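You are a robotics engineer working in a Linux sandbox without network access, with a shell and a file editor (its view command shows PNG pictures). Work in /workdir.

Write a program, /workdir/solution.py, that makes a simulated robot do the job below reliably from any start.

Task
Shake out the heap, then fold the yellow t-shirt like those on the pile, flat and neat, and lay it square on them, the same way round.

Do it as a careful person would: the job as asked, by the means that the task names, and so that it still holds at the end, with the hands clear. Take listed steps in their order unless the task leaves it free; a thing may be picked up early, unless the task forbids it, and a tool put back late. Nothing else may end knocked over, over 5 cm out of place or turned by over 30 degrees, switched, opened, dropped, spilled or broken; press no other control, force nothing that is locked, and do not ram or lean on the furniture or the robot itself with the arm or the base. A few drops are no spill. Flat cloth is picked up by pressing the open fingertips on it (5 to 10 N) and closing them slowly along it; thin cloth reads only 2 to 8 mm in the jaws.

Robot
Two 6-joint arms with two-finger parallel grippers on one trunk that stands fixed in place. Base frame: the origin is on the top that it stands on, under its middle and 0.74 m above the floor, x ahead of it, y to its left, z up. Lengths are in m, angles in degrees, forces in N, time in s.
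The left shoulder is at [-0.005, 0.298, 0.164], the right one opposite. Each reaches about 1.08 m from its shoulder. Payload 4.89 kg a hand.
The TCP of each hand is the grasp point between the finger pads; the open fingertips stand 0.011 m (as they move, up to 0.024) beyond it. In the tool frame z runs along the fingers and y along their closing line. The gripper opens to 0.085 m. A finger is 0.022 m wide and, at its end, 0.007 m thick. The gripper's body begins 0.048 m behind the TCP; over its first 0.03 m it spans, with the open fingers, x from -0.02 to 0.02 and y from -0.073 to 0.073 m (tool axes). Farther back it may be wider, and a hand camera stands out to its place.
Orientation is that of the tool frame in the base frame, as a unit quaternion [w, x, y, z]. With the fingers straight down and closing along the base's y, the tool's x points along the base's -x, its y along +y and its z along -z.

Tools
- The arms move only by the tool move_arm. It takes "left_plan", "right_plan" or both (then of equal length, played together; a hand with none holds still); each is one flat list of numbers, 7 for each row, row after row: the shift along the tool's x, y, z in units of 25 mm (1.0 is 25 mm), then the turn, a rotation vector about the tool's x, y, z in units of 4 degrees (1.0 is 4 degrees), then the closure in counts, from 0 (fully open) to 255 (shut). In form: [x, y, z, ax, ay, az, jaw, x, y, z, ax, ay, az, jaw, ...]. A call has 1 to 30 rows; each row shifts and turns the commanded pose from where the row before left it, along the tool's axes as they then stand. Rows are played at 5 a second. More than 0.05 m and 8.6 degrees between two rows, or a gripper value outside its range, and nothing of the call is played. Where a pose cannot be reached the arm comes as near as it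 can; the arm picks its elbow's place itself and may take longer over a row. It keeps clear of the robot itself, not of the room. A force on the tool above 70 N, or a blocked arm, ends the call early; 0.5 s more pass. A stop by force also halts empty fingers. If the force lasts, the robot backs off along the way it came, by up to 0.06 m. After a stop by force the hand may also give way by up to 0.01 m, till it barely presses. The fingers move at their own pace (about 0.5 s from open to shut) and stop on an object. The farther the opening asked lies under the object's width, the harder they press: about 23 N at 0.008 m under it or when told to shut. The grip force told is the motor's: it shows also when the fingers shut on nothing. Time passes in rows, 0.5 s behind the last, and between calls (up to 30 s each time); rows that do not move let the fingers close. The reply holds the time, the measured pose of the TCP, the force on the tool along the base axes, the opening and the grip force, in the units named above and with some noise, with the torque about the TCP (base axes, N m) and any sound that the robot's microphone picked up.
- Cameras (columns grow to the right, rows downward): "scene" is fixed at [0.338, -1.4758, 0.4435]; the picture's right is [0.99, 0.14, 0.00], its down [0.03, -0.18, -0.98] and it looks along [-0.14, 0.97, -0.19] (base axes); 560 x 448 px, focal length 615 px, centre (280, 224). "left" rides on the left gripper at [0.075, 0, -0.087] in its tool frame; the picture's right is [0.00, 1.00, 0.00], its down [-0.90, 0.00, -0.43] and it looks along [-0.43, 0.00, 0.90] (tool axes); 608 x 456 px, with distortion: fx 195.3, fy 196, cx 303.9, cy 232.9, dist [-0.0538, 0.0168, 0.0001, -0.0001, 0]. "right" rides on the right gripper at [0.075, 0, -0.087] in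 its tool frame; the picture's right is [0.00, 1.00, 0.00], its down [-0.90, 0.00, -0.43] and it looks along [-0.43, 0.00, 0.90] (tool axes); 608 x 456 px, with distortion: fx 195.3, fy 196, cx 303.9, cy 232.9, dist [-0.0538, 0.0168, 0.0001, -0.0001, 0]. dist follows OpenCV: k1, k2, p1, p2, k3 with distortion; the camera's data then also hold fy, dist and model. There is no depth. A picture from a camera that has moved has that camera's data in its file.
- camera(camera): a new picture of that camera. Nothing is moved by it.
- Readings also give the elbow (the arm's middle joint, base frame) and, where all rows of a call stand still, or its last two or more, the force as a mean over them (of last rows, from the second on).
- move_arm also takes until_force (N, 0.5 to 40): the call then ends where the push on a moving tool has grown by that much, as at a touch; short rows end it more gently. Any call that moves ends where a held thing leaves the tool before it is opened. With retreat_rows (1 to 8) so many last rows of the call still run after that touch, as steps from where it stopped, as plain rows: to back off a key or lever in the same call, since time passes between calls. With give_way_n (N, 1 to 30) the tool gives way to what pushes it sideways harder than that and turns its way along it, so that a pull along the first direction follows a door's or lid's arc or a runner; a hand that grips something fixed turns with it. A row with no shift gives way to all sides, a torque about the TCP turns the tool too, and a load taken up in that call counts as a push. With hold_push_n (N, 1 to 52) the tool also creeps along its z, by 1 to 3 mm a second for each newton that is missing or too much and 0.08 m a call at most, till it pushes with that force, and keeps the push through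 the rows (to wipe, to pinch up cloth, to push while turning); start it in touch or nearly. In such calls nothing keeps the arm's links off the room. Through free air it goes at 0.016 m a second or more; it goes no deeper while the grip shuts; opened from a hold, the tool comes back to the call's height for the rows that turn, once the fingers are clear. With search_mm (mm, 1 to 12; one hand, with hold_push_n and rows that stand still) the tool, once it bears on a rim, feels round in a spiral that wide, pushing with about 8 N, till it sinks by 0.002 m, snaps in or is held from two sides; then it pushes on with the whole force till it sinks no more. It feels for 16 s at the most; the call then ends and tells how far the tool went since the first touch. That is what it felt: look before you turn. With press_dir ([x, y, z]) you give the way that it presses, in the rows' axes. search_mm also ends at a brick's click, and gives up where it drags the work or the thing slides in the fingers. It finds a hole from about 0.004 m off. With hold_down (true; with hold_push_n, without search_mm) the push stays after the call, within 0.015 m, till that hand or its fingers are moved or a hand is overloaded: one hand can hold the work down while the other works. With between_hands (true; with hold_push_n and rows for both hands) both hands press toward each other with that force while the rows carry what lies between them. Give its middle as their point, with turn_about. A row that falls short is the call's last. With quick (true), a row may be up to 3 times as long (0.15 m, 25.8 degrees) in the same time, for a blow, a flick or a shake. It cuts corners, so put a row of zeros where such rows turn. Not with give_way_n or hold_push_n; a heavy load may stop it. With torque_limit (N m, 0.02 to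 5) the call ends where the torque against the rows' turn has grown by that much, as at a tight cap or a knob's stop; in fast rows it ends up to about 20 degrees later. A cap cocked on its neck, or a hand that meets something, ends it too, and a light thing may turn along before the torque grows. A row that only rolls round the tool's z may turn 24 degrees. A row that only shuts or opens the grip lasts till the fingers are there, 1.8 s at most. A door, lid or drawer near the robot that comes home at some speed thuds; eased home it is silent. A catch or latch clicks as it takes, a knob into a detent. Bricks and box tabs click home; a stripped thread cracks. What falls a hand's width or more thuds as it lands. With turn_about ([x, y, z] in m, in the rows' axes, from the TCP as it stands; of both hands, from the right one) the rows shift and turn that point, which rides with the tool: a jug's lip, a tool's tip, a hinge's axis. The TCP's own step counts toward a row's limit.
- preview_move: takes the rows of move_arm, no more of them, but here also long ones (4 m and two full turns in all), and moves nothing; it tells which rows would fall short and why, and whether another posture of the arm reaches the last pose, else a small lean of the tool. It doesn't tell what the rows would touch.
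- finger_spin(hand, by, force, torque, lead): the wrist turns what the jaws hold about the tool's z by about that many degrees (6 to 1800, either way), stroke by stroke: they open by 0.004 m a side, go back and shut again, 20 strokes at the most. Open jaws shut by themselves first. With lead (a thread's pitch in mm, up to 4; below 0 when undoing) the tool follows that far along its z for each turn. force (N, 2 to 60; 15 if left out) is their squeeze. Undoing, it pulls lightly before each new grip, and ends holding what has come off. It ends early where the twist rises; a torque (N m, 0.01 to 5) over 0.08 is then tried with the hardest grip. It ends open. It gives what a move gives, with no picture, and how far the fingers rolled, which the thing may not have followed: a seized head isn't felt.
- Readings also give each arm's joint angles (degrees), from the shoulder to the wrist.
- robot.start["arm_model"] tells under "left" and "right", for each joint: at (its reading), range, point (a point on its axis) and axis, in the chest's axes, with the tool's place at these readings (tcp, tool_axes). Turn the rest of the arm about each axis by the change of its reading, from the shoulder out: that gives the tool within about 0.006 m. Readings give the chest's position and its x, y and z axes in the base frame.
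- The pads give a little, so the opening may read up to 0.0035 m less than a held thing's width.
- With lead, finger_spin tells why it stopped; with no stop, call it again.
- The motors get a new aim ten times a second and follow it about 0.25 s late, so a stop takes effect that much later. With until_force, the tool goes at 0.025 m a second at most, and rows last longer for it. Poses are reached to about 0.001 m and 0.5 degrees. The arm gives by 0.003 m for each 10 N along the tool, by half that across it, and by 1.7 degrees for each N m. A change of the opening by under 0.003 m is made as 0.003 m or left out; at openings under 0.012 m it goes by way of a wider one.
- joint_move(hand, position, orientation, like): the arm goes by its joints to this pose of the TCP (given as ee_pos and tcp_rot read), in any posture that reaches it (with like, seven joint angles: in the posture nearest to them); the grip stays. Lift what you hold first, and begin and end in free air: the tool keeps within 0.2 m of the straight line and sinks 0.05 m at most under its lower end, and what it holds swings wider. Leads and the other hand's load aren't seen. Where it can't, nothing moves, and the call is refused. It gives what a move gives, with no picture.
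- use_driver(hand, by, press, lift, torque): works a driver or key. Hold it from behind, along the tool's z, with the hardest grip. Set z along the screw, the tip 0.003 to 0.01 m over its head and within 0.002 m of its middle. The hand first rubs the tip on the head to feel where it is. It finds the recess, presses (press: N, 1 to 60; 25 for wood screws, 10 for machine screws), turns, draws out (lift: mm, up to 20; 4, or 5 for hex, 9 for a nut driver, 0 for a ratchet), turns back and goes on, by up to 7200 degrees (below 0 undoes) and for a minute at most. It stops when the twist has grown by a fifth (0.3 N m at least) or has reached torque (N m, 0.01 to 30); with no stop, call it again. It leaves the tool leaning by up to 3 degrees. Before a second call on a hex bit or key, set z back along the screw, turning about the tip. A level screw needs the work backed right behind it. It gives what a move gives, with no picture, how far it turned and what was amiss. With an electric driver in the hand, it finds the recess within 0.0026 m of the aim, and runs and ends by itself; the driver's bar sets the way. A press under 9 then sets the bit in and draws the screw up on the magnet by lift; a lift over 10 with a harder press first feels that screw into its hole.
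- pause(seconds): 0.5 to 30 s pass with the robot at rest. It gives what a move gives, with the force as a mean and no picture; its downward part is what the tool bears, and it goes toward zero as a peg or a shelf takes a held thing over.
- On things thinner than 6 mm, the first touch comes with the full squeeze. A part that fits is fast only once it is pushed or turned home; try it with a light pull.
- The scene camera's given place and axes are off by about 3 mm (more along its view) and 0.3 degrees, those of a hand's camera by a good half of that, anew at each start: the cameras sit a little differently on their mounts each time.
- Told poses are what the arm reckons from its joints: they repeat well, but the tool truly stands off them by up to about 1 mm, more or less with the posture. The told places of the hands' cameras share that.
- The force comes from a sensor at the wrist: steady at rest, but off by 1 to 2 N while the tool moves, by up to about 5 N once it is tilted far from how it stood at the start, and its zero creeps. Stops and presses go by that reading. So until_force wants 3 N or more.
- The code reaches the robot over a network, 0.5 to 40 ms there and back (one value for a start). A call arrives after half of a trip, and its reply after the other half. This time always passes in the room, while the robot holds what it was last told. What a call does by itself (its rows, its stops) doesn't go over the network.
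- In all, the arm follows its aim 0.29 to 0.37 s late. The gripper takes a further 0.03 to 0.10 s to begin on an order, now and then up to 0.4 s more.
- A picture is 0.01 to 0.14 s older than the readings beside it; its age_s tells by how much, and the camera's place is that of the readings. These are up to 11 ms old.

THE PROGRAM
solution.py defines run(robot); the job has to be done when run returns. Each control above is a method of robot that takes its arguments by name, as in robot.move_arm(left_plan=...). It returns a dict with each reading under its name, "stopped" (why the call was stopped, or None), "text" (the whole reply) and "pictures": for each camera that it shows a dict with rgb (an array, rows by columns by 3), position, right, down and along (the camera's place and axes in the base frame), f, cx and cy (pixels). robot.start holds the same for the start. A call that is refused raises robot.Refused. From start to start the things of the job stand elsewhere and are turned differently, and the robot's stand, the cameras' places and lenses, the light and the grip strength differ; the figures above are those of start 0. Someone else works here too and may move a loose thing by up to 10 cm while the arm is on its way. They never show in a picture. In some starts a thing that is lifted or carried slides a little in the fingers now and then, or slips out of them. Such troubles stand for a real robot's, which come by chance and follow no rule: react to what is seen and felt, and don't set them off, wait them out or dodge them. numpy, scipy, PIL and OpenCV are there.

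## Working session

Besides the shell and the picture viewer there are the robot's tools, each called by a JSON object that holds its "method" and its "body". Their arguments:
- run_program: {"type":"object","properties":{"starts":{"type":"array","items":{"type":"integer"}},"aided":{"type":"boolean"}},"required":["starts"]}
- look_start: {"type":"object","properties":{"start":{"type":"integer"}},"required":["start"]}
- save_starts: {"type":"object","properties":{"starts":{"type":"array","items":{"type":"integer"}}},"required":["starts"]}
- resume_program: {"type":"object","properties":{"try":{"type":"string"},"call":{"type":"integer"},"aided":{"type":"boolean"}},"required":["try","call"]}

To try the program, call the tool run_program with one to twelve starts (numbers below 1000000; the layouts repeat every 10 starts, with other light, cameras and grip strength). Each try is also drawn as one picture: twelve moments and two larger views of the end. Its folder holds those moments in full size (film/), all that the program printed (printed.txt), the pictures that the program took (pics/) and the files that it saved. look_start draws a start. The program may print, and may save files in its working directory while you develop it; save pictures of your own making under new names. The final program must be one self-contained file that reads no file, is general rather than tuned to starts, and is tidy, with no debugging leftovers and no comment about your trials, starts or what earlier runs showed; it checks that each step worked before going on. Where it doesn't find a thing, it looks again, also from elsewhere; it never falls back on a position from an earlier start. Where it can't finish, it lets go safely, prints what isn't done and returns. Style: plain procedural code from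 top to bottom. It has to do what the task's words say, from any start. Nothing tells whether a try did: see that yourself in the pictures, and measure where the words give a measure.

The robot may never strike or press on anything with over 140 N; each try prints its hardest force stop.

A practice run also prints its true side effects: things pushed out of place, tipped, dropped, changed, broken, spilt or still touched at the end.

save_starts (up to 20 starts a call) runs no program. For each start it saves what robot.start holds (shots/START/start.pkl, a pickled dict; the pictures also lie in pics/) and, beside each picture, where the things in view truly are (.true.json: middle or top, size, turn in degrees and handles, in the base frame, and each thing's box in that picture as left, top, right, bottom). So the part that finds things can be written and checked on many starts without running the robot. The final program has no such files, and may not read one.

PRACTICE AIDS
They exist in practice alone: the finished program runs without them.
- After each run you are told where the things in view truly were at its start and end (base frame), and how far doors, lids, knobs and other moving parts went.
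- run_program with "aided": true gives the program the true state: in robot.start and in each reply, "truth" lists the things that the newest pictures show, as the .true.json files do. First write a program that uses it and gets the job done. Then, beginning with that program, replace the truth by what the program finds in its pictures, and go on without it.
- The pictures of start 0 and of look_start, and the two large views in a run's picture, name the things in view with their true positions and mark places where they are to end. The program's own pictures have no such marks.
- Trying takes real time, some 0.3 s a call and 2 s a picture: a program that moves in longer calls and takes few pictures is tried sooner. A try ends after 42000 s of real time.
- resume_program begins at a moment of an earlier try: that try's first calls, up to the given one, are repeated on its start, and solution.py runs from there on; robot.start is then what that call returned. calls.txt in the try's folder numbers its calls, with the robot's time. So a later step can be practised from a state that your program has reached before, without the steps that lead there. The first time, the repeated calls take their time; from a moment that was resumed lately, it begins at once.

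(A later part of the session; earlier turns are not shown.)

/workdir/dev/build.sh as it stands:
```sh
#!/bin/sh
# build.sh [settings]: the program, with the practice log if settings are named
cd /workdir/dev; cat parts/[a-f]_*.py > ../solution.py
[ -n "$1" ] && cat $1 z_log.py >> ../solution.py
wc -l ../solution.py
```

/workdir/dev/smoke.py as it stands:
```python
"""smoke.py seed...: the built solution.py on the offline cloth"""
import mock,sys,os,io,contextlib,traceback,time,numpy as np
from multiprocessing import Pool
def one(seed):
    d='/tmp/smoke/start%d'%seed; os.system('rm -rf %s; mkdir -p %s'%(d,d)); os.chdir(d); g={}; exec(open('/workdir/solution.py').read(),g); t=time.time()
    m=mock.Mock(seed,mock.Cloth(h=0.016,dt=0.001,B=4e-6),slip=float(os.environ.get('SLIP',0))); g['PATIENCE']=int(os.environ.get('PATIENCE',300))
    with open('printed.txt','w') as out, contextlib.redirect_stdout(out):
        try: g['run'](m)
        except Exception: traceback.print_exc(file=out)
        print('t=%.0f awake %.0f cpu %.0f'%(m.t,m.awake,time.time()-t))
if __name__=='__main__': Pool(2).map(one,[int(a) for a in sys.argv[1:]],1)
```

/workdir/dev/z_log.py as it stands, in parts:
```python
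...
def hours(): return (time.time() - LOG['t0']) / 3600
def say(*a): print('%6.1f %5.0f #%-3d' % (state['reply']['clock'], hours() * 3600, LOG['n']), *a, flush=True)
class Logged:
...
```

```bash
cd /workdir/runs; grep -v truth 011_start39/printed.txt | cut -c1-520 | head -9; grep -l "out of reach" 011_*/printed.txt; grep -h "pinch [16] " 011_*/printed.txt | cut -c1-200; grep -B4 -A3 -m1 "stops so far" 006_start22/printed.txt | cut -c1-400; grep -h "take/pinch 1 " -A1 007_*/printed.txt | grep pinch | cut -c1-150 | head -50
```

```text
{'PACKET_STROKE': 0.02}
   1.9    10 #2      pile {'heading': 18.954, 'back': [0.014, 0.164], 'length': 0.215, 'width': 0.179, 'centre': [0.116, 0.199], 'ragged': 0.003, 'fill': 0.945}
   1.9    10 #2   >> draw_onto_pile
  14.0    72 #4       take/pinch 3 | l [0.4857, -0.1046, 0.0532] F [-0.7, 0.0, 0.6] 0.0604 | r [0.3427, -0.1355, 0.0532] F [-0.4, -0.5, 0.4] 0.0600
  16.5    84 #7       take/pinch 1 | l [0.4847, -0.106, 0.0197] F [-1.1, -0.6, 1.3] 0.0604 | r [0.3434, -0.1355, 0.0198] F [-0.1, 0.0, 0.0] 0.0600 stopped in row 1 (left hand): the force on the tool changed by as much as was asked; the commanded pose now lies on the row's line, as far along as the tool got
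  18.6    95 #10      take/pinch 6 | l [0.4847, -0.1063, 0.0239] F [-0.3, -0.2, 0.3] 0.0000 | r [0.3436, -0.1354, 0.024] F [-0.7, 0.4, 2.3] 0.0000 stops so far: 1, the hardest at 70 N stopped in row 6 (right hand): the force on the tool passed its limit at 70 N (the readings are from after the stop); the commanded pose is now the measured one
  23.7   119 #13      draw_onto_pile 21 | l [0.5018, 0.4055, 0.0494] F [-0.3, -0.6, 0.4] 0.0000 | r [0.3601, 0.3519, 0.0485] F [0.1, 0.3, 0.4] 0.0000 stops so far: 1, the hardest at 70 N
  28.9   143 #17      draw_onto_pile 21 | l [0.0089, 0.2307, 0.0783] F [-0.4, -0.2, 0.3] 0.0000 | r [0.0613, 0.0969, 0.0781] F [-0.8, -0.4, -0.6] 0.0000 stops so far: 1, the hardest at 70 N
  31.5   156 #21      draw_onto_pile/let_go 5 | l [-0.0107, 0.221, 0.1399] F [-0.4, -0.7, -0.6] 0.0160 | r [0.0444, 0.0878, 0.1402] F [-0.8, -0.4, -0.7] 0.0160 stops so far: 1, the hardest at 70 N
  16.6    79 #7       take/pinch 1 | l [0.4852, -0.1064, 0.0197] F [0.1, -0.1, 1.2] 0.0603 | r [0.3434, -0.1346, 0.0194] F [0.8, 0.3, 1.8] 0.0599 stopped in row 1 (left hand): the force on the tool ch
  18.7    92 #10      take/pinch 6 | l [0.4856, -0.1069, 0.0243] F [1.1, -2.5, 5.8] 0.0000 | r [0.3427, -0.1352, 0.0242] F [-2.3, -3.3, 7.0] 0.0000
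  16.9    94 #7       take/pinch 1 | l [0.484, -0.1059, 0.0201] F [0.5, -0.1, 0.4] 0.0605 | r [0.3428, -0.1353, 0.0199] F [0.1, 0.2, 0.0] 0.0601 stopped in row 1 (left hand): the force on the tool cha
  19.5   105 #10      take/pinch 6 | l [0.4842, -0.1069, 0.0239] F [-1.5, -1.6, 7.1] 0.0000 | r [0.3427, -0.1353, 0.0245] F [-1.0, 0.0, 7.3] 0.0000
  17.8    79 #7       take/pinch 1 | l [0.4851, -0.1058, 0.0192] F [0.4, -0.3, 1.2] 0.0605 | r [0.3431, -0.1352, 0.0198] F [1.0, 1.7, 1.4] 0.0600 stopped in row 1 (right hand): the force on the tool c
  19.9    91 #10      take/pinch 6 | l [0.4852, -0.1066, 0.0237] F [0.8, -3.1, 6.3] 0.0000 | r [0.3428, -0.1357, 0.0243] F [-0.3, -1.9, 5.9] 0.0000
  16.9    92 #7       take/pinch 1 | l [0.4694, -0.1089, 0.0207] F [0.5, -0.1, 0.2] 0.0603 | r [0.3416, -0.1361, 0.0206] F [0.0, 0.2, -0.6] 0.0601 stopped in row 1 (left hand): the force on the tool c
  19.0   104 #10      take/pinch 6 | l [0.4696, -0.1095, 0.025] F [0.0, -1.3, 6.8] 0.0000 | r [0.3413, -0.1361, 0.0242] F [-1.6, -1.2, 6.1] 0.0000
  15.2    84 #7       take/pinch 1 | l [0.4691, -0.1089, 0.0205] F [-0.1, -0.2, 0.0] 0.0605 | r [0.342, -0.1354, 0.0208] F [0.2, 0.1, 1.5] 0.0599 stopped in row 1 (right hand): the force on the tool c
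  17.8    97 #10      take/pinch 6 | l [0.47, -0.1102, 0.0249] F [1.8, -0.5, 6.0] 0.0000 | r [0.3412, -0.1356, 0.0253] F [-3.8, -2.6, 7.5] 0.0000
  16.0    83 #7       take/pinch 1 | l [0.4843, -0.1059, 0.0197] F [0.1, 1.0, 1.7] 0.0605 | r [0.3438, -0.1346, 0.0201] F [0.8, 1.5, 1.8] 0.0601 stopped in row 1 (right hand): the force on the tool ch
  18.1    95 #10      take/pinch 6 | l [0.4848, -0.1058, 0.0243] F [-1.7, 0.7, 7.2] 0.0000 | r [0.3432, -0.1348, 0.0246] F [-0.4, -0.8, 5.2] 0.0000
  15.4    84 #7       take/pinch 1 | l [0.4849, -0.105, 0.0195] F [-0.1, 0.0, 0.9] 0.0605 | r [0.3432, -0.1351, 0.0197] F [-0.1, 0.5, 1.8] 0.0600 stopped in row 1 (right hand): the force on the tool c
  17.7    98 #10      take/pinch 6 | l [0.4856, -0.1055, 0.0243] F [-0.1, -1.3, 8.6] 0.0000 | r [0.3432, -0.1353, 0.0241] F [0.3, 0.2, 5.4] 0.0000
  15.7    78 #7       take/pinch 1 | l [0.4851, -0.1056, 0.0204] F [0.0, -0.3, -0.1] 0.0605 | r [0.3431, -0.1352, 0.0196] F [0.0, 1.1, 2.1] 0.0602 stopped in row 1 (right hand): the force on the tool 
  17.9    91 #10      take/pinch 6 | l [0.4855, -0.1074, 0.0239] F [1.0, -4.1, 6.8] 0.0000 | r [0.3436, -0.1352, 0.0238] F [-1.2, -0.7, 7.1] 0.0000
  13.3    48 #7       take/pinch 1 | l [0.4847, -0.1053, 0.0193] F [0.0, -0.4, 1.1] 0.0605 | r [0.3434, -0.1349, 0.0197] F [-0.3, 0.1, 1.0] 0.0599 stopped in row 1 (right hand): the force on the tool 
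  15.4    58 #10      take/pinch 6 | l [0.4848, -0.1056, 0.0239] F [-0.9, -0.3, 9.8] 0.0000 | r [0.343, -0.1355, 0.0239] F [-1.0, -1.1, 6.1] 0.0000
  15.6    86 #7       take/pinch 1 | l [0.4852, -0.1047, 0.0203] F [-1.0, 1.0, 1.7] 0.0605 | r [0.3586, -0.1315, 0.0203] F [-0.6, 1.4, 2.4] 0.0598 stopped in row 1 (left hand): the force on the tool c
  18.1   100 #10      take/pinch 6 | l [0.4864, -0.1062, 0.0249] F [1.8, -3.3, 5.7] 0.0000 | r [0.3581, -0.1317, 0.025] F [-1.0, -0.7, 6.5] 0.0000
  14.8    80 #7       take/pinch 1 | l [0.4691, -0.108, 0.0197] F [-0.4, 0.1, 1.2] 0.0605 | r [0.3422, -0.1352, 0.0202] F [0.4, 0.5, 1.5] 0.0601 stopped in row 1 (left hand): the force on the tool cha
  17.2    91 #10      take/pinch 6 | l [0.47, -0.1091, 0.0243] F [0.3, -0.3, 6.8] 0.0000 | r [0.3415, -0.1348, 0.025] F [-2.8, -0.4, 9.6] 0.0000
  16.5    84 #7       take/pinch 1 | l [0.4847, -0.106, 0.0197] F [-1.1, -0.6, 1.3] 0.0604 | r [0.3434, -0.1355, 0.0198] F [-0.1, 0.0, 0.0] 0.0600 stopped in row 1 (left hand): the force on the tool c
  18.6    95 #10      take/pinch 6 | l [0.4847, -0.1063, 0.0239] F [-0.3, -0.2, 0.3] 0.0000 | r [0.3436, -0.1354, 0.024] F [-0.7, 0.4, 2.3] 0.0000 stops so far: 1, the hardest at 70 N stopped in row 6
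{'left': (array([0.519, 0.078]), np.float64(-66.30039732621918)), 'right': (array([ 0.408, -0.049]), np.float64(6.357482277245666))}
hover      t=86.3 real=5014  | l [0.5211, 0.0781, 0.0368] F [-0.5, -0.7, -0.4] gap 0.0600  | r [0.405, -0.0481, 0.0381] F [0.1, 0.0, 0.3] gap 0.0600
touch      t=87.2 real=5083  | l [0.5189, 0.0779, 0.0232] F [0.4, -0.7, 0.4] gap 0.0600  | r [0.408, -0.0488, 0.0224] F [0.4, 0.0, 0.8] gap 0.0600
shut       t=90.8 real=5452  | l [0.5186, 0.0768, 0.0275] F [-2.0, -2.1, 7.0] gap 0.0040  | r [0.4094, -0.0478, 0.0267] F [2.3, 1.6, 8.6] gap 0.0055
   >> stops so far: 1, the hardest at 90 N
   >> stopped in row 13 (right hand): the force on the tool passed its limit at 90 N (the readings are from after the stop); the commanded pose is now the measured one
   STOPPED stopped in row 13 (right hand): the force on the tool passed its limit at 90 N (the readings are from after the stop); the commanded pose is now the measured one
up         t=93.9 real=5886  | l [0.4027, 0.0759, 0.3776] F [-3.7, -35.7, -1.1] gap 0.0040  | r [0.3744, -0.1815, 0.3781] F [4.5, 36.2, -0.8] gap 0.0021
  12.8    58 #9       take/pinch 1 | l [0.0764, -0.2808, 0.0523] F [-0.5, 0.0, 0.1] 0.0603 left hand out of reach, approached as far as the arm can: r
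  13.7    71 #11      take/pinch 3 | l [0.0761, -0.2807, 0.0512] F [-0.2, 0.1, 0.1] 0.0603 left hand out of reach, approached as far as the arm can: r
  32.4   161 #25      take/pinch 1 | l [0.0747, -0.2812, 0.0525] F [-0.2, 0.3, 0.2] 0.0603 left hand out of reach, approached as far as the arm can: r
  33.3   166 #27      take/pinch 3 | l [0.0747, -0.2812, 0.0526] F [-0.1, 0.2, 0.2] 0.0603 left hand out of reach, approached as far as the arm can: r
  51.1   259 #41      take/pinch 1 | l [0.0793, -0.2843, 0.0506] F [-0.4, 0.5, 0.0] 0.0603 left hand out of reach, approached as far as the arm can: r
  51.9   263 #43      take/pinch 3 | l [0.0794, -0.2842, 0.0507] F [-0.5, 0.4, 0.1] 0.0603 left hand out of reach, approached as far as the arm can: r
  68.5   357 #57      take/pinch 1 | l [0.0772, -0.2817, 0.0514] F [0.0, 0.4, 0.0] 0.0603 left hand out of reach, approached as far as the arm can: ro
  69.3   363 #59      take/pinch 3 | l [0.0773, -0.2817, 0.0515] F [-0.1, 0.4, 0.3] 0.0603 left hand out of reach, approached as far as the arm can: r
  86.0   447 #73      take/pinch 1 | l [0.0775, -0.2819, 0.0528] F [-0.1, 0.4, 0.1] 0.0603 left hand out of reach, approached as far as the arm can: r
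  86.9   467 #75      take/pinch 3 | l [0.0773, -0.2818, 0.051] F [-0.4, 0.4, -0.2] 0.0603 left hand out of reach, approached as far as the arm can: r
 106.0   555 #89      take/pinch 1 | l [0.0755, -0.2806, 0.0524] F [0.0, 0.4, 0.4] 0.0599 left hand out of reach, approached as far as the arm can: ro
 106.9   559 #91      take/pinch 3 | l [0.0755, -0.2806, 0.0525] F [-0.3, 0.3, 0.4] 0.0599 left hand out of reach, approached as far as the arm can: r
 125.2   637 #105     take/pinch 1 | l [0.075, -0.2823, 0.0527] F [0.2, 0.5, 0.2] 0.0599 left hand out of reach, approached as far as the arm can: row
 126.0   648 #107     take/pinch 3 | l [0.0751, -0.2824, 0.0515] F [-0.1, 0.2, 0.0] 0.0599 left hand out of reach, approached as far as the arm can: r
 144.4   760 #121     take/pinch 1 | l [0.0752, -0.2816, 0.0529] F [0.3, 0.1, 0.4] 0.0603 left hand out of reach, approached as far as the arm can: ro
 145.3   774 #123     take/pinch 3 | l [0.0752, -0.2819, 0.0519] F [0.2, 0.5, 0.2] 0.0603 left hand out of reach, approached as far as the arm can: ro
 163.4   886 #137     take/pinch 1 | l [0.0822, -0.2836, 0.0499] F [-0.5, 0.5, 0.5] 0.0603 left hand out of reach, approached as far as the arm can: r
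 164.3   891 #139     take/pinch 3 | l [0.0821, -0.2836, 0.05] F [-0.5, 0.3, 0.8] 0.0603 left hand out of reach, approached as far as the arm can: row
 180.6   993 #153     take/pinch 1 | l [0.075, -0.2806, 0.0526] F [0.0, 0.4, 0.3] 0.0599 left hand out of reach, approached as far as the arm can: row
 181.4  1003 #155     take/pinch 3 | l [0.075, -0.2805, 0.0517] F [0.3, 0.2, 0.7] 0.0599 left hand out of reach, approached as far as the arm can: row
 198.1  1090 #169     take/pinch 1 | l [0.077, -0.2813, 0.0518] F [0.1, 0.5, 0.6] 0.0599 left hand out of reach, approached as far as the arm can: row
 199.0  1103 #171     take/pinch 3 | l [0.0771, -0.2814, 0.0508] F [0.2, 0.4, 0.3] 0.0599 left hand out of reach, approached as far as the arm can: ro
 216.9  1233 #185     take/pinch 1 | l [0.0803, -0.2818, 0.0506] F [0.0, 0.3, 0.5] 0.0599 left hand out of reach, approached as far as the arm can: ro
 217.8  1238 #187     take/pinch 3 | l [0.0804, -0.2818, 0.0507] F [-0.1, 0.4, 0.3] 0.0599 left hand out of reach, approached as far as the arm can: r
 234.2  1344 #201     take/pinch 1 | l [0.0804, -0.2846, 0.0507] F [-0.3, 0.2, 0.2] 0.0599 left hand out of reach, approached as far as the arm can: r
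 235.1  1357 #203     take/pinch 3 | l [0.0804, -0.2843, 0.0496] F [0.0, 0.3, 0.3] 0.0599 left hand out of reach, approached as far as the arm can: ro
 253.6  1457 #217     take/pinch 1 | l [0.0793, -0.2829, 0.0515] F [0.3, 0.4, 0.4] 0.0603 left hand out of reach, approached as far as the arm can: ro
 254.4  1469 #219     take/pinch 3 | l [0.0794, -0.2829, 0.0505] F [-0.2, 0.3, 0.4] 0.0603 left hand out of reach, approached as far as the arm can: r
  13.5    87 #9       take/pinch 1 | l [0.0581, -0.2391, 0.02] F [0.2, -0.4, 2.7] 0.0605 stopped in row 1 (left hand): the force on the tool changed b
  19.6   370 #11      take/pinch 3 | l [0.0581, -0.2386, 0.0243] F [0.1, 0.3, 6.5] 0.0047
  39.7  1232 #33      take/pinch 1 | r [0.4423, -0.0006, 0.0264] F [1.2, 0.1, 7.2] 0.0059
  58.6  2134 #55      take/pinch 1 | l [0.452, 0.042, 0.0275] F [2.5, 0.0, 12.1] 0.0059
  84.3  2751 #83      take/pinch 1 | l [0.5091, -0.3422, 0.0193] F [0.6, -0.2, 1.4] 0.0605 stopped in row 1 (left hand): the force on the tool changed
  86.4  2804 #85      take/pinch 3 | l [0.5086, -0.3418, 0.0247] F [-0.4, 1.6, 7.7] 0.0040
 103.2  3335 #107     take/pinch 1 | r [0.5206, -0.0105, 0.0269] F [-1.4, -0.6, 9.2] 0.0068
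 131.6  4362 #136     take/pinch 1 | l [0.2867, -0.1571, 0.0265] F [1.1, 0.9, 7.7] 0.0037 | r [0.5428, -0.3371, 0.0274] F [-1.7, 2.3, 12.3] 0.0019
 154.2  4885 #158     take/pinch 1 | l [0.1788, -0.0654, 0.027] F [2.0, 1.7, 10.7] 0.0053 | r [0.3093, -0.3024, 0.0264] F [-1.4, -0.1, 17.7] 0.0037
 182.6  5635 #188     take/pinch 1 | l [0.6146, 0.0291, 0.0272] F [-0.9, 0.3, 8.9] 0.0040 | r [0.5824, -0.245, 0.0264] F [-1.3, -0.1, 8.2] 0.0053
 206.8  6237 #218     take/pinch 1 | l [0.6171, 0.0603, 0.0265] F [-1.7, 0.3, 9.0] 0.0028 | r [0.5926, -0.2496, 0.0264] F [-1.8, 0.6, 7.9] 0.0037
 230.8  6803 #240     take/pinch 1 | l [0.1686, -0.0859, 0.0267] F [1.2, 0.2, 11.0] 0.0028 | r [0.3302, -0.3242, 0.0268] F [1.9, 1.0, 10.6] 0.0043
 249.2  7091 #258     take/pinch 1 | l [0.5946, 0.0465, 0.0264] F [-0.9, -0.6, 8.6] 0.0025 | r [0.5736, -0.2582, 0.0264] F [-0.5, -1.3, 9.5] 0.0043
 271.1  7438 #276     take/pinch 1 | l [0.2549, 0.0436, 0.0284] F [0.7, -1.5, 11.0] 0.0059 | r [0.4076, 0.0957, 0.0279] F [0.2, -2.0, 9.0] 0.0025
 294.1  7750 #295     take/pinch 1 | r [0.4052, -0.1429, 0.0265] F [-0.7, -0.4, 1.7] 0.0605 stopped in row 1 (right hand): the force on the tool chang
 296.8  7840 #297     take/pinch 3 | r [0.4056, -0.1438, 0.0301] F [0.3, -1.6, 8.0] 0.0096
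  14.1    67 #9       take/pinch 1 | l [0.078, -0.2849, 0.0503] F [0.1, -0.4, 0.7] 0.0605 left hand out of reach, approached as far as the arm can: ro
  14.9    78 #11      take/pinch 3 | l [0.0782, -0.285, 0.0492] F [0.5, -0.4, 0.3] 0.0605 left hand out of reach, approached as far as the arm can: ro
  32.6   162 #25      take/pinch 1 | l [0.0755, -0.2843, 0.0529] F [0.1, -0.3, -0.1] 0.0600 left hand out of reach, approached as far as the arm can: 
  33.5   167 #27      take/pinch 3 | l [0.0745, -0.2847, 0.0519] F [0.4, -0.4, -0.1] 0.0600 left hand out of reach, approached as far as the arm can: 
  51.5   265 #41      take/pinch 1 | l [0.0747, -0.284, 0.0517] F [0.0, -0.5, -0.2] 0.0600 left hand out of reach, approached as far as the arm can: r
  52.4   269 #43      take/pinch 3 | l [0.0747, -0.284, 0.0517] F [0.2, -0.3, 0.1] 0.0600 left hand out of reach, approached as far as the arm can: ro
```

```bash
cd /workdir/dev; python - <<'EOF'
s=open('z_log.py').read()
s=s.replace("*a, flush=True)","*a, file=open('trace.txt', 'a'), flush=True)")
open('z_log.py','w').write(s)
EOF
./build.sh z_a.py; cat z_a.py | head -8; PATIENCE=20 timeout 200 python smoke.py 2; cat /tmp/smoke/start2/printed.txt; tail -3 /tmp/smoke/start2/trace.txt | cut -c1-200; cp ../solution.py /tmp/sol_012.py
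```

```text
1213 ../solution.py


# ================================================================ practice settings (not part of the program)
SPREAD_HOURS, FOLD_HOURS = 3.0, 4.2
def variant(number):
    k = number % 12
    return dict(PACKET_STROKE=[0.0, 0.02][k % 2], PACKET_GAP=[0.06, 0.045][k // 2 % 2])
def check(good, otherwise):
{'PACKET_STROKE': 0.0, 'PACKET_GAP': 0.045}
Not done: the shirt is not spread out, not folded and not on the pile
t=84 awake 69 cpu 127
  84.3   127 #99     truth {'own_corners': [[0.396, -0.092, 0.029], [0.599, 0.074, 0.001], [0.506, -0.373, 0.007], [0.419, 0.039, 0.001]], 'neck': [0.39, -0.219, 0.01], 'lies_open': 0, 'top_z': 0.03}
  84.3   127 #100    truth {'own_corners': [[0.396, -0.092, 0.029], [0.599, 0.074, 0.001], [0.506, -0.373, 0.007], [0.419, 0.039, 0.001]], 'neck': [0.39, -0.219, 0.01], 'lies_open': 0, 'top_z': 0.03}
  84.3   127 #100 end
```

```bash
cd /workdir; ls; diff solution.py /tmp/sol_012.py && echo same; ls runs | tail -30; wc -l solution.py
```

```text
dev
pics
runs
shots
solution.py
start0
same
007_start31
007_start32
007_start33
007_start34
007_start35
008_start36
008_start37
008_start38
008_start39
008_start40
008_start41
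009_start36
009_start37
009_start38
009_start39
009_start40
009_start41
010_start39
011_start24
011_start25
011_start26
011_start27
011_start28
011_start29
011_start30
011_start31
011_start32
011_start33
011_start38
011_start39
1213 solution.py
```

```bash
cd /workdir/dev; cat parts/a_head.py parts/b_plan.py parts/c_move.py
```

```text
"""Shake out a heaped t-shirt, fold it like those on the pile and lay it on them."""
import itertools

import cv2
import numpy as np
from scipy import interpolate, ndimage, optimize, stats
from scipy.spatial.transform import Rotation

# Hand 0 is the left one, hand 1 the right one.  A pose is [x, y, z, yaw, lean, roll, gap]:
# the point between the fingertips, the turn about the vertical, the tilt along the closing
# line, the tilt about the closing line and the opening.
HANDS = ("left", "right")
SIDE = (1.0, -1.0)
UP = np.array([0.0, 0.0, 1.0])
FINGERS_DOWN = np.diag([-1.0, 1.0, -1.0])
WALL_X = 0.70

# The table's top as a grid of cells.
CELL = 0.002
GRID = np.stack(np.meshgrid(np.arange(-0.07, 0.696, CELL), np.arange(-0.47, 0.55, CELL), indexing="ij"), -1)
PILE_TOP = 0.042

# Half of the shirt's pattern: across from its middle, and down from the top of its collar.
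NECK, SHOULDER, SLEEVE = (0.055, 0.0), (0.17, 0.055), (0.247, 0.11)
CUFF, ARMPIT, HEM = (0.197, 0.176), (0.16, 0.17), (0.153, 0.424)
FOLD_LINES = [(53, 0.2), (127, 0.2), (0, 0), (180, 0), (27, 0.046), (153, 0.046), (-90, -0.11)]
PATTERN_ORIGIN = np.array([0.3, -0.17])

# Where the shirt is spread for folding (x, y, the collar's heading), and how its edges are pinched.
SPREAD_POSE = np.array([0.365, 0.11, 102.0])
GAP, BITE, PRESS, STROKE, LAY_HEIGHT = 0.04, 0.025, 0.001, 0.025, 0.008
LONG_SPAN, DRAPE = 0.435, 0.2
ROUNDS, PATIENCE = 18, 700
SIDE_ALLOWANCE, HALF_ALLOWANCE = 0.022, 0.026
SQUARE = 0.016
TRAIL, PACKET_GAP, PACKET_BITE, PACKET_LEAD, PACKET_STROKE = 0.15, 0.06, 0.01, 0.02, 0.0
PACKET_LANES = [(0.072, -0.072), (0.055, -0.072), (0.072, -0.055)]

# The arms and the camera mast as capsules.
LINK_RADII = np.array([0.081, 0.09, 0.054, 0.078, 0.04, 0.057, 0.036, 0.038, 0.016, 0.018, 0.018, 0.009])
MAST = np.array([[[0.005, 0.0, 0.1], [-0.187, 0.007, 0.9]],
                 [[0.0, 0.003, 0.0], [0.0, 0.003, 0.018]],
                 [[-0.03, 0.0, 0.08], [0.0, 0.0, 0.08]]])
MAST_RADII = np.array([0.019, 0.063, 0.038])
ROOM = 0.035

# How far the planner may shift each number of a pose.
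FIXED = (0, 0, 0, 0, 0, 0)
ON_CLOTH = (0, 0, 0, 0, 0, 6)
SET_DOWN = (0, 0, 0, 8, 8, 12)
CARRY = (0, 0, 0, 30, 25, 25)
LOOSE = (0.02, 0.02, 0.01, 30, 25, 25)
VIEW = (0.02, 0.02, 0.02, 10, 5, 5)
FREE = (0.08, 0.08, 0.05, 40, 25, 25)

state = {}


def unit(v):
    return v / (np.linalg.norm(v, axis=-1, keepdims=True) + 1e-12)


def dot(a, b):
    return np.einsum("...i,...i", a, b)


def heading(degrees):
    return np.array([np.cos(np.radians(degrees)), np.sin(np.radians(degrees))])


def bearing(v):
    return np.degrees(np.arctan2(v[1], v[0]))


def wrap(degrees):
    return (degrees + 180) % 360 - 180


def nearest_way(axis, rough):
    """Of the two headings along an axis, the one that is nearer to the rough one."""
    return rough + wrap(2 * (axis - rough)) / 2


class Trouble(Exception):
    """A step did not work."""


class OutOfReach(Trouble):
    """The hands cannot get to where a step needs them."""


# ---------------------------------------------------------------- planning

def finger_reach(gap):
    """How far the fingertips stand beyond the TCP at this opening."""
    return np.sqrt(0.0568 ** 2 - (gap / 2 - 0.0054) ** 2) - 0.0325


def tool_frame(poses):
    """TCP positions and rotation matrices of poses."""
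    angles = poses[..., [3, 5, 4]].reshape(-1, 3)
    turn = Rotation.from_euler("ZYX", angles, degrees=True).as_matrix() @ FINGERS_DOWN
    turn = turn.reshape(poses.shape[:-1] + (3, 3))
    return poses[..., :3] - turn[..., 2] * finger_reach(poses[..., 6:]), turn


def arm_links(hand, poses):
    """The ends of an arm's links, and how far it is from the limits of its joints."""
    tcp, turn = tool_frame(poses)
    x, y, z = turn[..., 0], turn[..., 1], turn[..., 2]
    base = np.array([0.06, 0.42 * SIDE[hand], 0.164]) + 0 * tcp
    wrist = tcp - 0.242 * z
    out = wrist - base
    radius = np.hypot(out[..., 0], out[..., 1])
    pan = np.arctan2(out[..., 1], out[..., 0]) + SIDE[hand] * np.arcsin(np.minimum(0.134 / radius, 1))
    inward = SIDE[hand] * np.stack([np.sin(pan), -np.cos(pan), 0 * pan], -1)
    crossed = SIDE[hand] * np.cross(inward, z)
    back = -unit(crossed)
    knuckle = wrist + 0.1 * back
    forearm_end = knuckle - 0.134 * inward
    span = np.linalg.norm(forearm_end - base, axis=-1, keepdims=True)
    way = (forearm_end - base) / span
    along = (0.425 ** 2 - 0.392 ** 2 + span ** 2) / (2 * span)
    rise = np.sqrt(np.maximum(0.425 ** 2 - along ** 2, 0))
    elbow = base + way * along + rise * SIDE[hand] * np.cross(inward, way)
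    spread, tips = (0.035 + 0.4 * poses[..., 6:]) * y, (0.002 + 0.5 * poses[..., 6:]) * y
    links = [(base * [1, 1, 0], base + 0.019 * UP), (base + 0.012 * inward, base + 0.14 * inward),
             (base + 0.139 * inward, elbow + 0.139 * inward), (elbow + 0.179 * inward, elbow + 0.023 * inward),
             (elbow, forearm_end), (forearm_end, forearm_end + 0.109 * inward), (knuckle + 0.031 * back, wrist),
             (wrist - 0.029 * z, tcp - 0.119 * z), (tcp + 0.079 * x - 0.1 * z, tcp + 0.06 * x - 0.11 * z),
             (tcp - 0.042 * x - 0.093 * z + 0.01 * y, tcp - 0.042 * x - 0.093 * z - 0.01 * y),
             (tcp - 0.064 * z + spread, tcp - 0.064 * z - spread), (tcp + 0.012 * z + tips, tcp + 0.012 * z - tips)]
    twist = np.degrees(pan) - poses[..., 3]
    spin = twist + wrap(np.degrees(np.arctan2(dot(np.cross(back, x), z), dot(back, x))) - twist)
    limits = [0.812 - span[..., 0], span[..., 0] - 0.15, radius - 0.135,
              0.3 * (np.linalg.norm(crossed, axis=-1) - 0.2), 0.003 * (175 - np.abs(spin))]
    return np.stack([np.stack(link, -2) for link in links], -3), limits


def capsule_gaps(first, first_radii, second, second_radii):
    """For each capsule of the first set, the room between it and the second set."""
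    u = first[..., :, None, 1, :] - first[..., :, None, 0, :]
    v = second[..., None, :, 1, :] - second[..., None, :, 0, :]
    w = first[..., :, None, 0, :] - second[..., None, :, 0, :]
    uu, uv, vv, uw, vw = dot(u, u), dot(u, v), dot(v, v), dot(u, w), dot(v, w)
    s = np.clip((uv * vw - vv * uw) / (uu * vv - uv * uv + 1e-12), 0, 1)
    t = np.clip((uv * s + vw) / vv, 0, 1)
    s = np.clip((uv * t - uw) / uu, 0, 1)
    between = w + u * s[..., None] - v * t[..., None]
    return (np.sqrt(dot(between, between)) - second_radii).min(-1) - first_radii


def clearances(poses):
    """Room left, in metres, to everything that limits a pair of poses; more is counted where less will do."""
    arms, room = [], []
    for hand in (0, 1):
        links, limits = arm_links(hand, poses[..., hand, :])
        arms.append(links)
        room += limits
        room.append(capsule_gaps(links[..., 2:, :, :], LINK_RADII[2:], MAST, MAST_RADII).min(-1) + 0.018)
        room.append(capsule_gaps(links[..., 5:, :, :], LINK_RADII[5:], links[..., :3, :, :], LINK_RADII[:3]).min(-1) + 0.018)
        room.append((WALL_X + 0.01 - links[..., 0].max(-1) - LINK_RADII).min(-1))
        room.append((links[..., 2:-1, :, 2].min(-1) - LINK_RADII[2:-1]).min(-1) + 0.02)
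    between = capsule_gaps(arms[0], LINK_RADII, arms[1], LINK_RADII) + 0.006
    return np.concatenate([np.stack(room, -1), between], -1)


def plan(keys, freedom):
    """Shift the key poses within their freedom till the path between them is clear.

    Returns the new keys, the least clearance and the cost.
    """
    keys, freedom = np.array(keys, float), np.array(freedom, float)
    size = np.abs(np.diff(keys, axis=0))[..., :6] / [0.06, 0.06, 0.06, 20, 12, 12]
    places = np.concatenate([[0]] + [i + np.linspace(0, 1, int(s.max()) + 2)[1:] for i, s in enumerate(size)])
    blend = np.maximum(1 - np.abs(places[:, None] - np.arange(len(keys))), 0)
    nudge = np.tile([0.001, 0.001, 0.001, 0.3, 0.3, 0.3], 2)
    probes = np.pad(np.vstack([np.zeros(12), np.diag(nudge)]).reshape(13, 1, 2, 6), [(0, 0)] * 3 + [(0, 1)])
    index = np.arange(len(keys))
    smooth = np.linalg.cholesky(0.8 ** np.abs(index[:, None] - index))
    basis = np.einsum("kc,kj->kjc", freedom.reshape(-1, 12), smooth)
    weights = np.zeros((len(keys), 12))
    best = None
    for _ in range(14):
        shifted = keys.copy()
        shifted[..., :6] += np.einsum("kjc,jc->kc", basis, weights).reshape(-1, 2, 6)
        room = clearances(np.einsum("sk,khc->shc", blend, shifted) + probes)
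        lack = np.maximum(ROOM - room[0], 0) / 0.003
        cost = (lack ** 2).sum() + (weights ** 2).sum()
        if best is None or cost < best[2]:
            best = shifted, room[0].min(), cost
        if not lack.any():
            break
        sample, item = np.nonzero(lack)
        slope = (room[1:, sample, item] - room[0, sample, item]).T / nudge / 0.003
        jacobian = np.einsum("mc,mk,kjc->mjc", slope, blend[sample], basis, optimize=True).reshape(len(sample), -1)
        normal = jacobian.T @ jacobian + 4 * np.eye(weights.size)
        step = np.linalg.solve(normal, jacobian.T @ lack[sample, item] - weights.ravel())
        weights += step.reshape(-1, 12) * 0.8 / max(0.8, np.abs(step).max())
    return best


def pose_at(point, z, yaw, lean=0.0, roll=0.0, gap=0.0):
    return np.array([point[0], point[1], z, yaw, lean, roll, gap])


def parked(hand, visited=None):
    """A pose out of the way, and farther off if the other hand visits places near this arm's foot."""
    if visited is not None and np.linalg.norm(visited[:, :2] - [0.06, 0.42 * SIDE[hand]], axis=1).min() < 0.4:
        return pose_at((0.17, 0.84 * SIDE[hand]), 0.35, 30 * SIDE[hand], gap=0.04)
    return pose_at((0.42, 0.54 * SIDE[hand]), 0.28, -25 * SIDE[hand], gap=0.04)


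def variants(hand, stroke):
    """The same stroke of the fingertips with the hand either way round, within the wrist's turn."""
    found = []
    for sign in (1, -1):
        poses = np.array(stroke)
        poses[:, 3] += 90 * (1 - sign)
        poses[:, 4:6] *= sign
        if state["holding"][hand]:
            poses[:, 3] += 360 * round((state["poses"][hand, 3] - poses[0, 3]) / 360)
            if abs(poses[0, 3] - state["poses"][hand, 3]) <= 90:
                poses[0] = state["poses"][hand]
                return [poses]
        else:
            middle = (poses[:, 3].max() + poses[:, 3].min()) / 2 + 45 * SIDE[hand]
            poses[:, 3] += wrap(middle) - middle
            found.append(poses)
    return found


def choose(options, freedom, either_way=True):
    """Plan the options, each a {hand: stroke}, till one is good; return it with its key poses.

    A hand without a stroke keeps out of the way, or stays where it is if it holds the shirt.
    """
    best = None
    for option in options:
        strokes, allowed = [], []
        for hand in (0, 1):
            if hand in option:
                strokes.append(variants(hand, option[hand]) if either_way else [option[hand]])
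                allowed.append([FIXED if state["holding"][hand] else freedom[0]] + freedom[1:])
            elif state["holding"][hand]:
                strokes.append([[state["poses"][hand]] * len(freedom)])
                allowed.append([FIXED] * len(freedom))
            else:
                strokes.append([[parked(hand, np.array(option[1 - hand]))] * len(freedom)])
                allowed.append([FREE] * len(freedom))
        for left, right in itertools.product(*strokes):
            keys, room, cost = plan(np.stack([left, right], 1), np.stack(allowed, 1))
            if best is None or cost < best[0]:
                best = cost, room, option, keys
        if best[0] < 8:
            break
    if best is None or best[1] < 0.02:
        raise OutOfReach("the hands cannot get there")
    return best[2], best[3]


# ---------------------------------------------------------------- moving

def take_readings(reply):
    state["reply"] = reply
    for hand, name in enumerate(HANDS):
        w, x, y, z = reply[name + "_tcp_rot"]
        turn = Rotation.from_quat([x, y, z, w]).as_matrix()
        yaw, roll, lean = Rotation.from_matrix(turn @ FINGERS_DOWN).as_euler("ZYX", degrees=True)
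        pose = state["poses"][hand]
        pose[:3] = np.array(reply[name + "_ee_pos"]) + turn[:, 2] * finger_reach(pose[6])
        joints = reply[name + "_joint angles"]
        twist = SIDE[hand] * (joints[6] - joints[0])
        pose[3:6] = twist + wrap(yaw - twist), lean, roll


def play(rows, hands, **options):
    """One call of move_arm through these poses."""
    limit = 3 if options.get("quick") else 1
    plans = {}
    for hand in hands:
        place, turn = tool_frame(state["poses"][hand])
        numbers = []
        for goal, goal_turn, gap in zip(*tool_frame(rows[:, hand]), rows[:, hand, 6]):
            shift = turn.T @ (goal - place)
            spin = Rotation.from_matrix(turn.T @ goal_turn).as_rotvec(degrees=True)
            shift *= min(1, 0.0498 * limit / (np.linalg.norm(shift) + 1e-9))
            spin *= min(1, 8.55 * limit / (np.linalg.norm(spin) + 1e-9))
            numbers += [*(shift / 0.025).tolist(), *(spin / 4).tolist(), int(round(255 * (1 - gap / 0.085)))]
            place, turn = place + turn @ shift, turn @ Rotation.from_rotvec(spin, degrees=True).as_matrix()
        plans[HANDS[hand] + "_plan"] = numbers
        state["poses"][hand, 6] = rows[-1, hand, 6]
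    take_readings(state["robot"].move_arm(**plans, **options))
    return state["reply"]["stopped"]


def follow(keys, step=0.047, hands=(0, 1), **options):
    """Move through the key poses, at most one step (m) a row.  Tells whether a touch ended it."""
    hands, rows, last = list(hands), [], state["poses"]
    for key, length in zip(keys, np.broadcast_to(step, len(keys))):
        places, turns = tool_frame(last + (key - last) * np.linspace(0, 1, 9)[:, None, None])
        way = np.linalg.norm(np.diff(places, axis=0), axis=-1)[:, hands].max()
        cosine = ((turns[1:] * turns[:-1]).sum((-1, -2))[:, hands].min() - 1) / 2
        count = max(1, int(np.ceil(8 * max(way / length, np.degrees(np.arccos(min(cosine, 1))) / (16 if options.get("quick") else 8.3)))))
        for i in range(1, count + 1):
            rows.append(last + (key - last) * i / count)
            rows[-1][:, 6] = key[:, 6]
        last = key
    for part in np.array_split(np.array(rows), (len(rows) + 29) // 30):
        stopped = play(part, hands, **options)
        for hand in (0, 1):
            if state["holding"][hand] and part[-1, hand, 6] == 0 and not has_cloth(hand):
                raise Trouble("the shirt slipped out of the %s hand" % HANDS[hand])
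        if stopped and "until_force" in options:
            return True
        if stopped:
            raise Trouble(stopped)
    if np.abs(state["poses"] - keys[-1])[hands, :3].max() > 0.04:
        raise Trouble("a hand did not get to its place")
    return False


def has_cloth(hand):
    return 0.0008 < state["reply"][HANDS[hand] + "_opening"] < 0.03


def travel(goal):
    """Go to a pair of poses through free air, round the other arm if need be."""
    start = state["poses"].copy()
    freedom = [[FIXED] * 2] + [[CARRY if held else FREE for held in state["holding"]]] * 2 + [[FIXED] * 2]
    best = None
    for detour in ((), (0,), (1,), (0, 1)):
        keys = start + (goal - start) * np.array([0, 0.3, 0.7, 1])[:, None, None]
        keys[1:, :, 6] = goal[:, 6]
        for hand in (0, 1):
            if not state["holding"][hand]:
                keys[1:3, hand, 2] = np.maximum(keys[1:3, hand, 2], 0.14)
                if hand in detour:
                    keys[1:3, hand, :3] = (keys[1:3, hand, :3] + parked(hand)[:3]) / 2
        result = plan(keys, freedom)
        if best is None or result[1] > best[1]:
            best = result
        if best[1] > 0.028:
            break
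    if best[1] < min(0.012, clearances(start).min() - 0.005):
        raise Trouble("there is no clear way for the arms")
    follow(best[0][1:], step=0.07, quick=True)


def pinch(key, hands, thick=False):
    """Press the open fingertips on the cloth at this pose and shut them along it, wider if they take none."""
    key, empty = key.copy(), list(hands)
    key[hands, 2] += 0.011 * np.abs(np.sin(np.radians(key[hands, 5]))) - PRESS
    for _ in range(3):
        above, shut = key.copy(), key.copy()
        above[empty, 2] += 0.035 if thick else 0.012
        shut[empty, 6] = 0
        if thick:
            follow([above], hands=empty)
            follow([key - [0, 0, 0.004, 0, 0, 0, 0]], hands=empty, until_force=5)
            shut[empty, :6] = state["poses"][empty, :6]
            play(np.linspace(state["poses"], shut, 4)[[0, 0, 0, 1, 2, 3]], empty, hold_push_n=7)
        else:
            follow([above, key], step=(0.047, 0.007), hands=empty)
            state["poses"][empty] = key[empty]  # Rows go on from the pose asked for, not from where the table stopped it.
            play(np.linspace(key, shut, 4)[1:], empty)
            state["poses"][empty] = shut[empty]
        for hand in empty:
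            state["holding"][hand] = has_cloth(hand)
        empty = [hand for hand in empty if not has_cloth(hand)]
        if not empty:
            return
        follow([state["poses"] + [0, 0, 0.015, 0, 0, 0, 0]], hands=empty)
        key[empty, 2] -= 0.001
        key[empty, 6] = np.minimum(key[empty, 6] + 0.02, 0.08)
    raise Trouble("the fingers took no cloth")


def let_go(hands, onward=None, stroke=STROKE):
    """Open a little and draw the fingers away, first a short way onward to stroke the edge flat."""
    opened = state["poses"].copy()
    opened[hands, 6] = [0.016 + state["reply"][HANDS[hand] + "_opening"] for hand in hands]
    back = -tool_frame(opened)[1][hands, :, 2]
    away = opened.copy()
    away[hands, :3] += 0.03 * back if onward is None else np.append(stroke * heading(onward), 0.002)
    clear = away.copy()
    clear[hands, :3] += 0.01 * back + 0.05 * UP
    for hand in hands:
        state["holding"][hand] = False
    freedom = [[allowed if hand in hands else FIXED for hand in (0, 1)] for allowed in (FIXED, SET_DOWN, CARRY)]
    follow(plan([opened, away, clear], freedom)[0], step=(0.02, 0.015, 0.04), hands=hands)


def lift_and_shake(keys, hands):
    low = keys[-1].copy()
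    low[hands, 2] -= 0.07
    follow([*keys, keys[-1], low, keys[-1], low, keys[-1]], step=0.08, quick=True)


def spacing(poses):
    return np.linalg.norm(poses[..., 0, :3] - poses[..., 1, :3], axis=-1)


def spaced(keys, width):
    """These key poses with the fingertips of the two hands this far apart."""
    keys = np.array(keys)
    middle = keys[:, :, :3].mean(1, keepdims=True)
    keys[:, :, :3] = middle + unit(keys[:, :, :3] - middle) * width / 2
    return keys


def begin(robot):
    state.update(robot=robot, lays=[], setbacks=0, packet=None, holding=[False, False], poses=np.zeros((2, 7)))
    state["poses"][:, 6] = [min(robot.start[name + "_opening"], 0.085) for name in HANDS]
    take_readings(robot.start)
```

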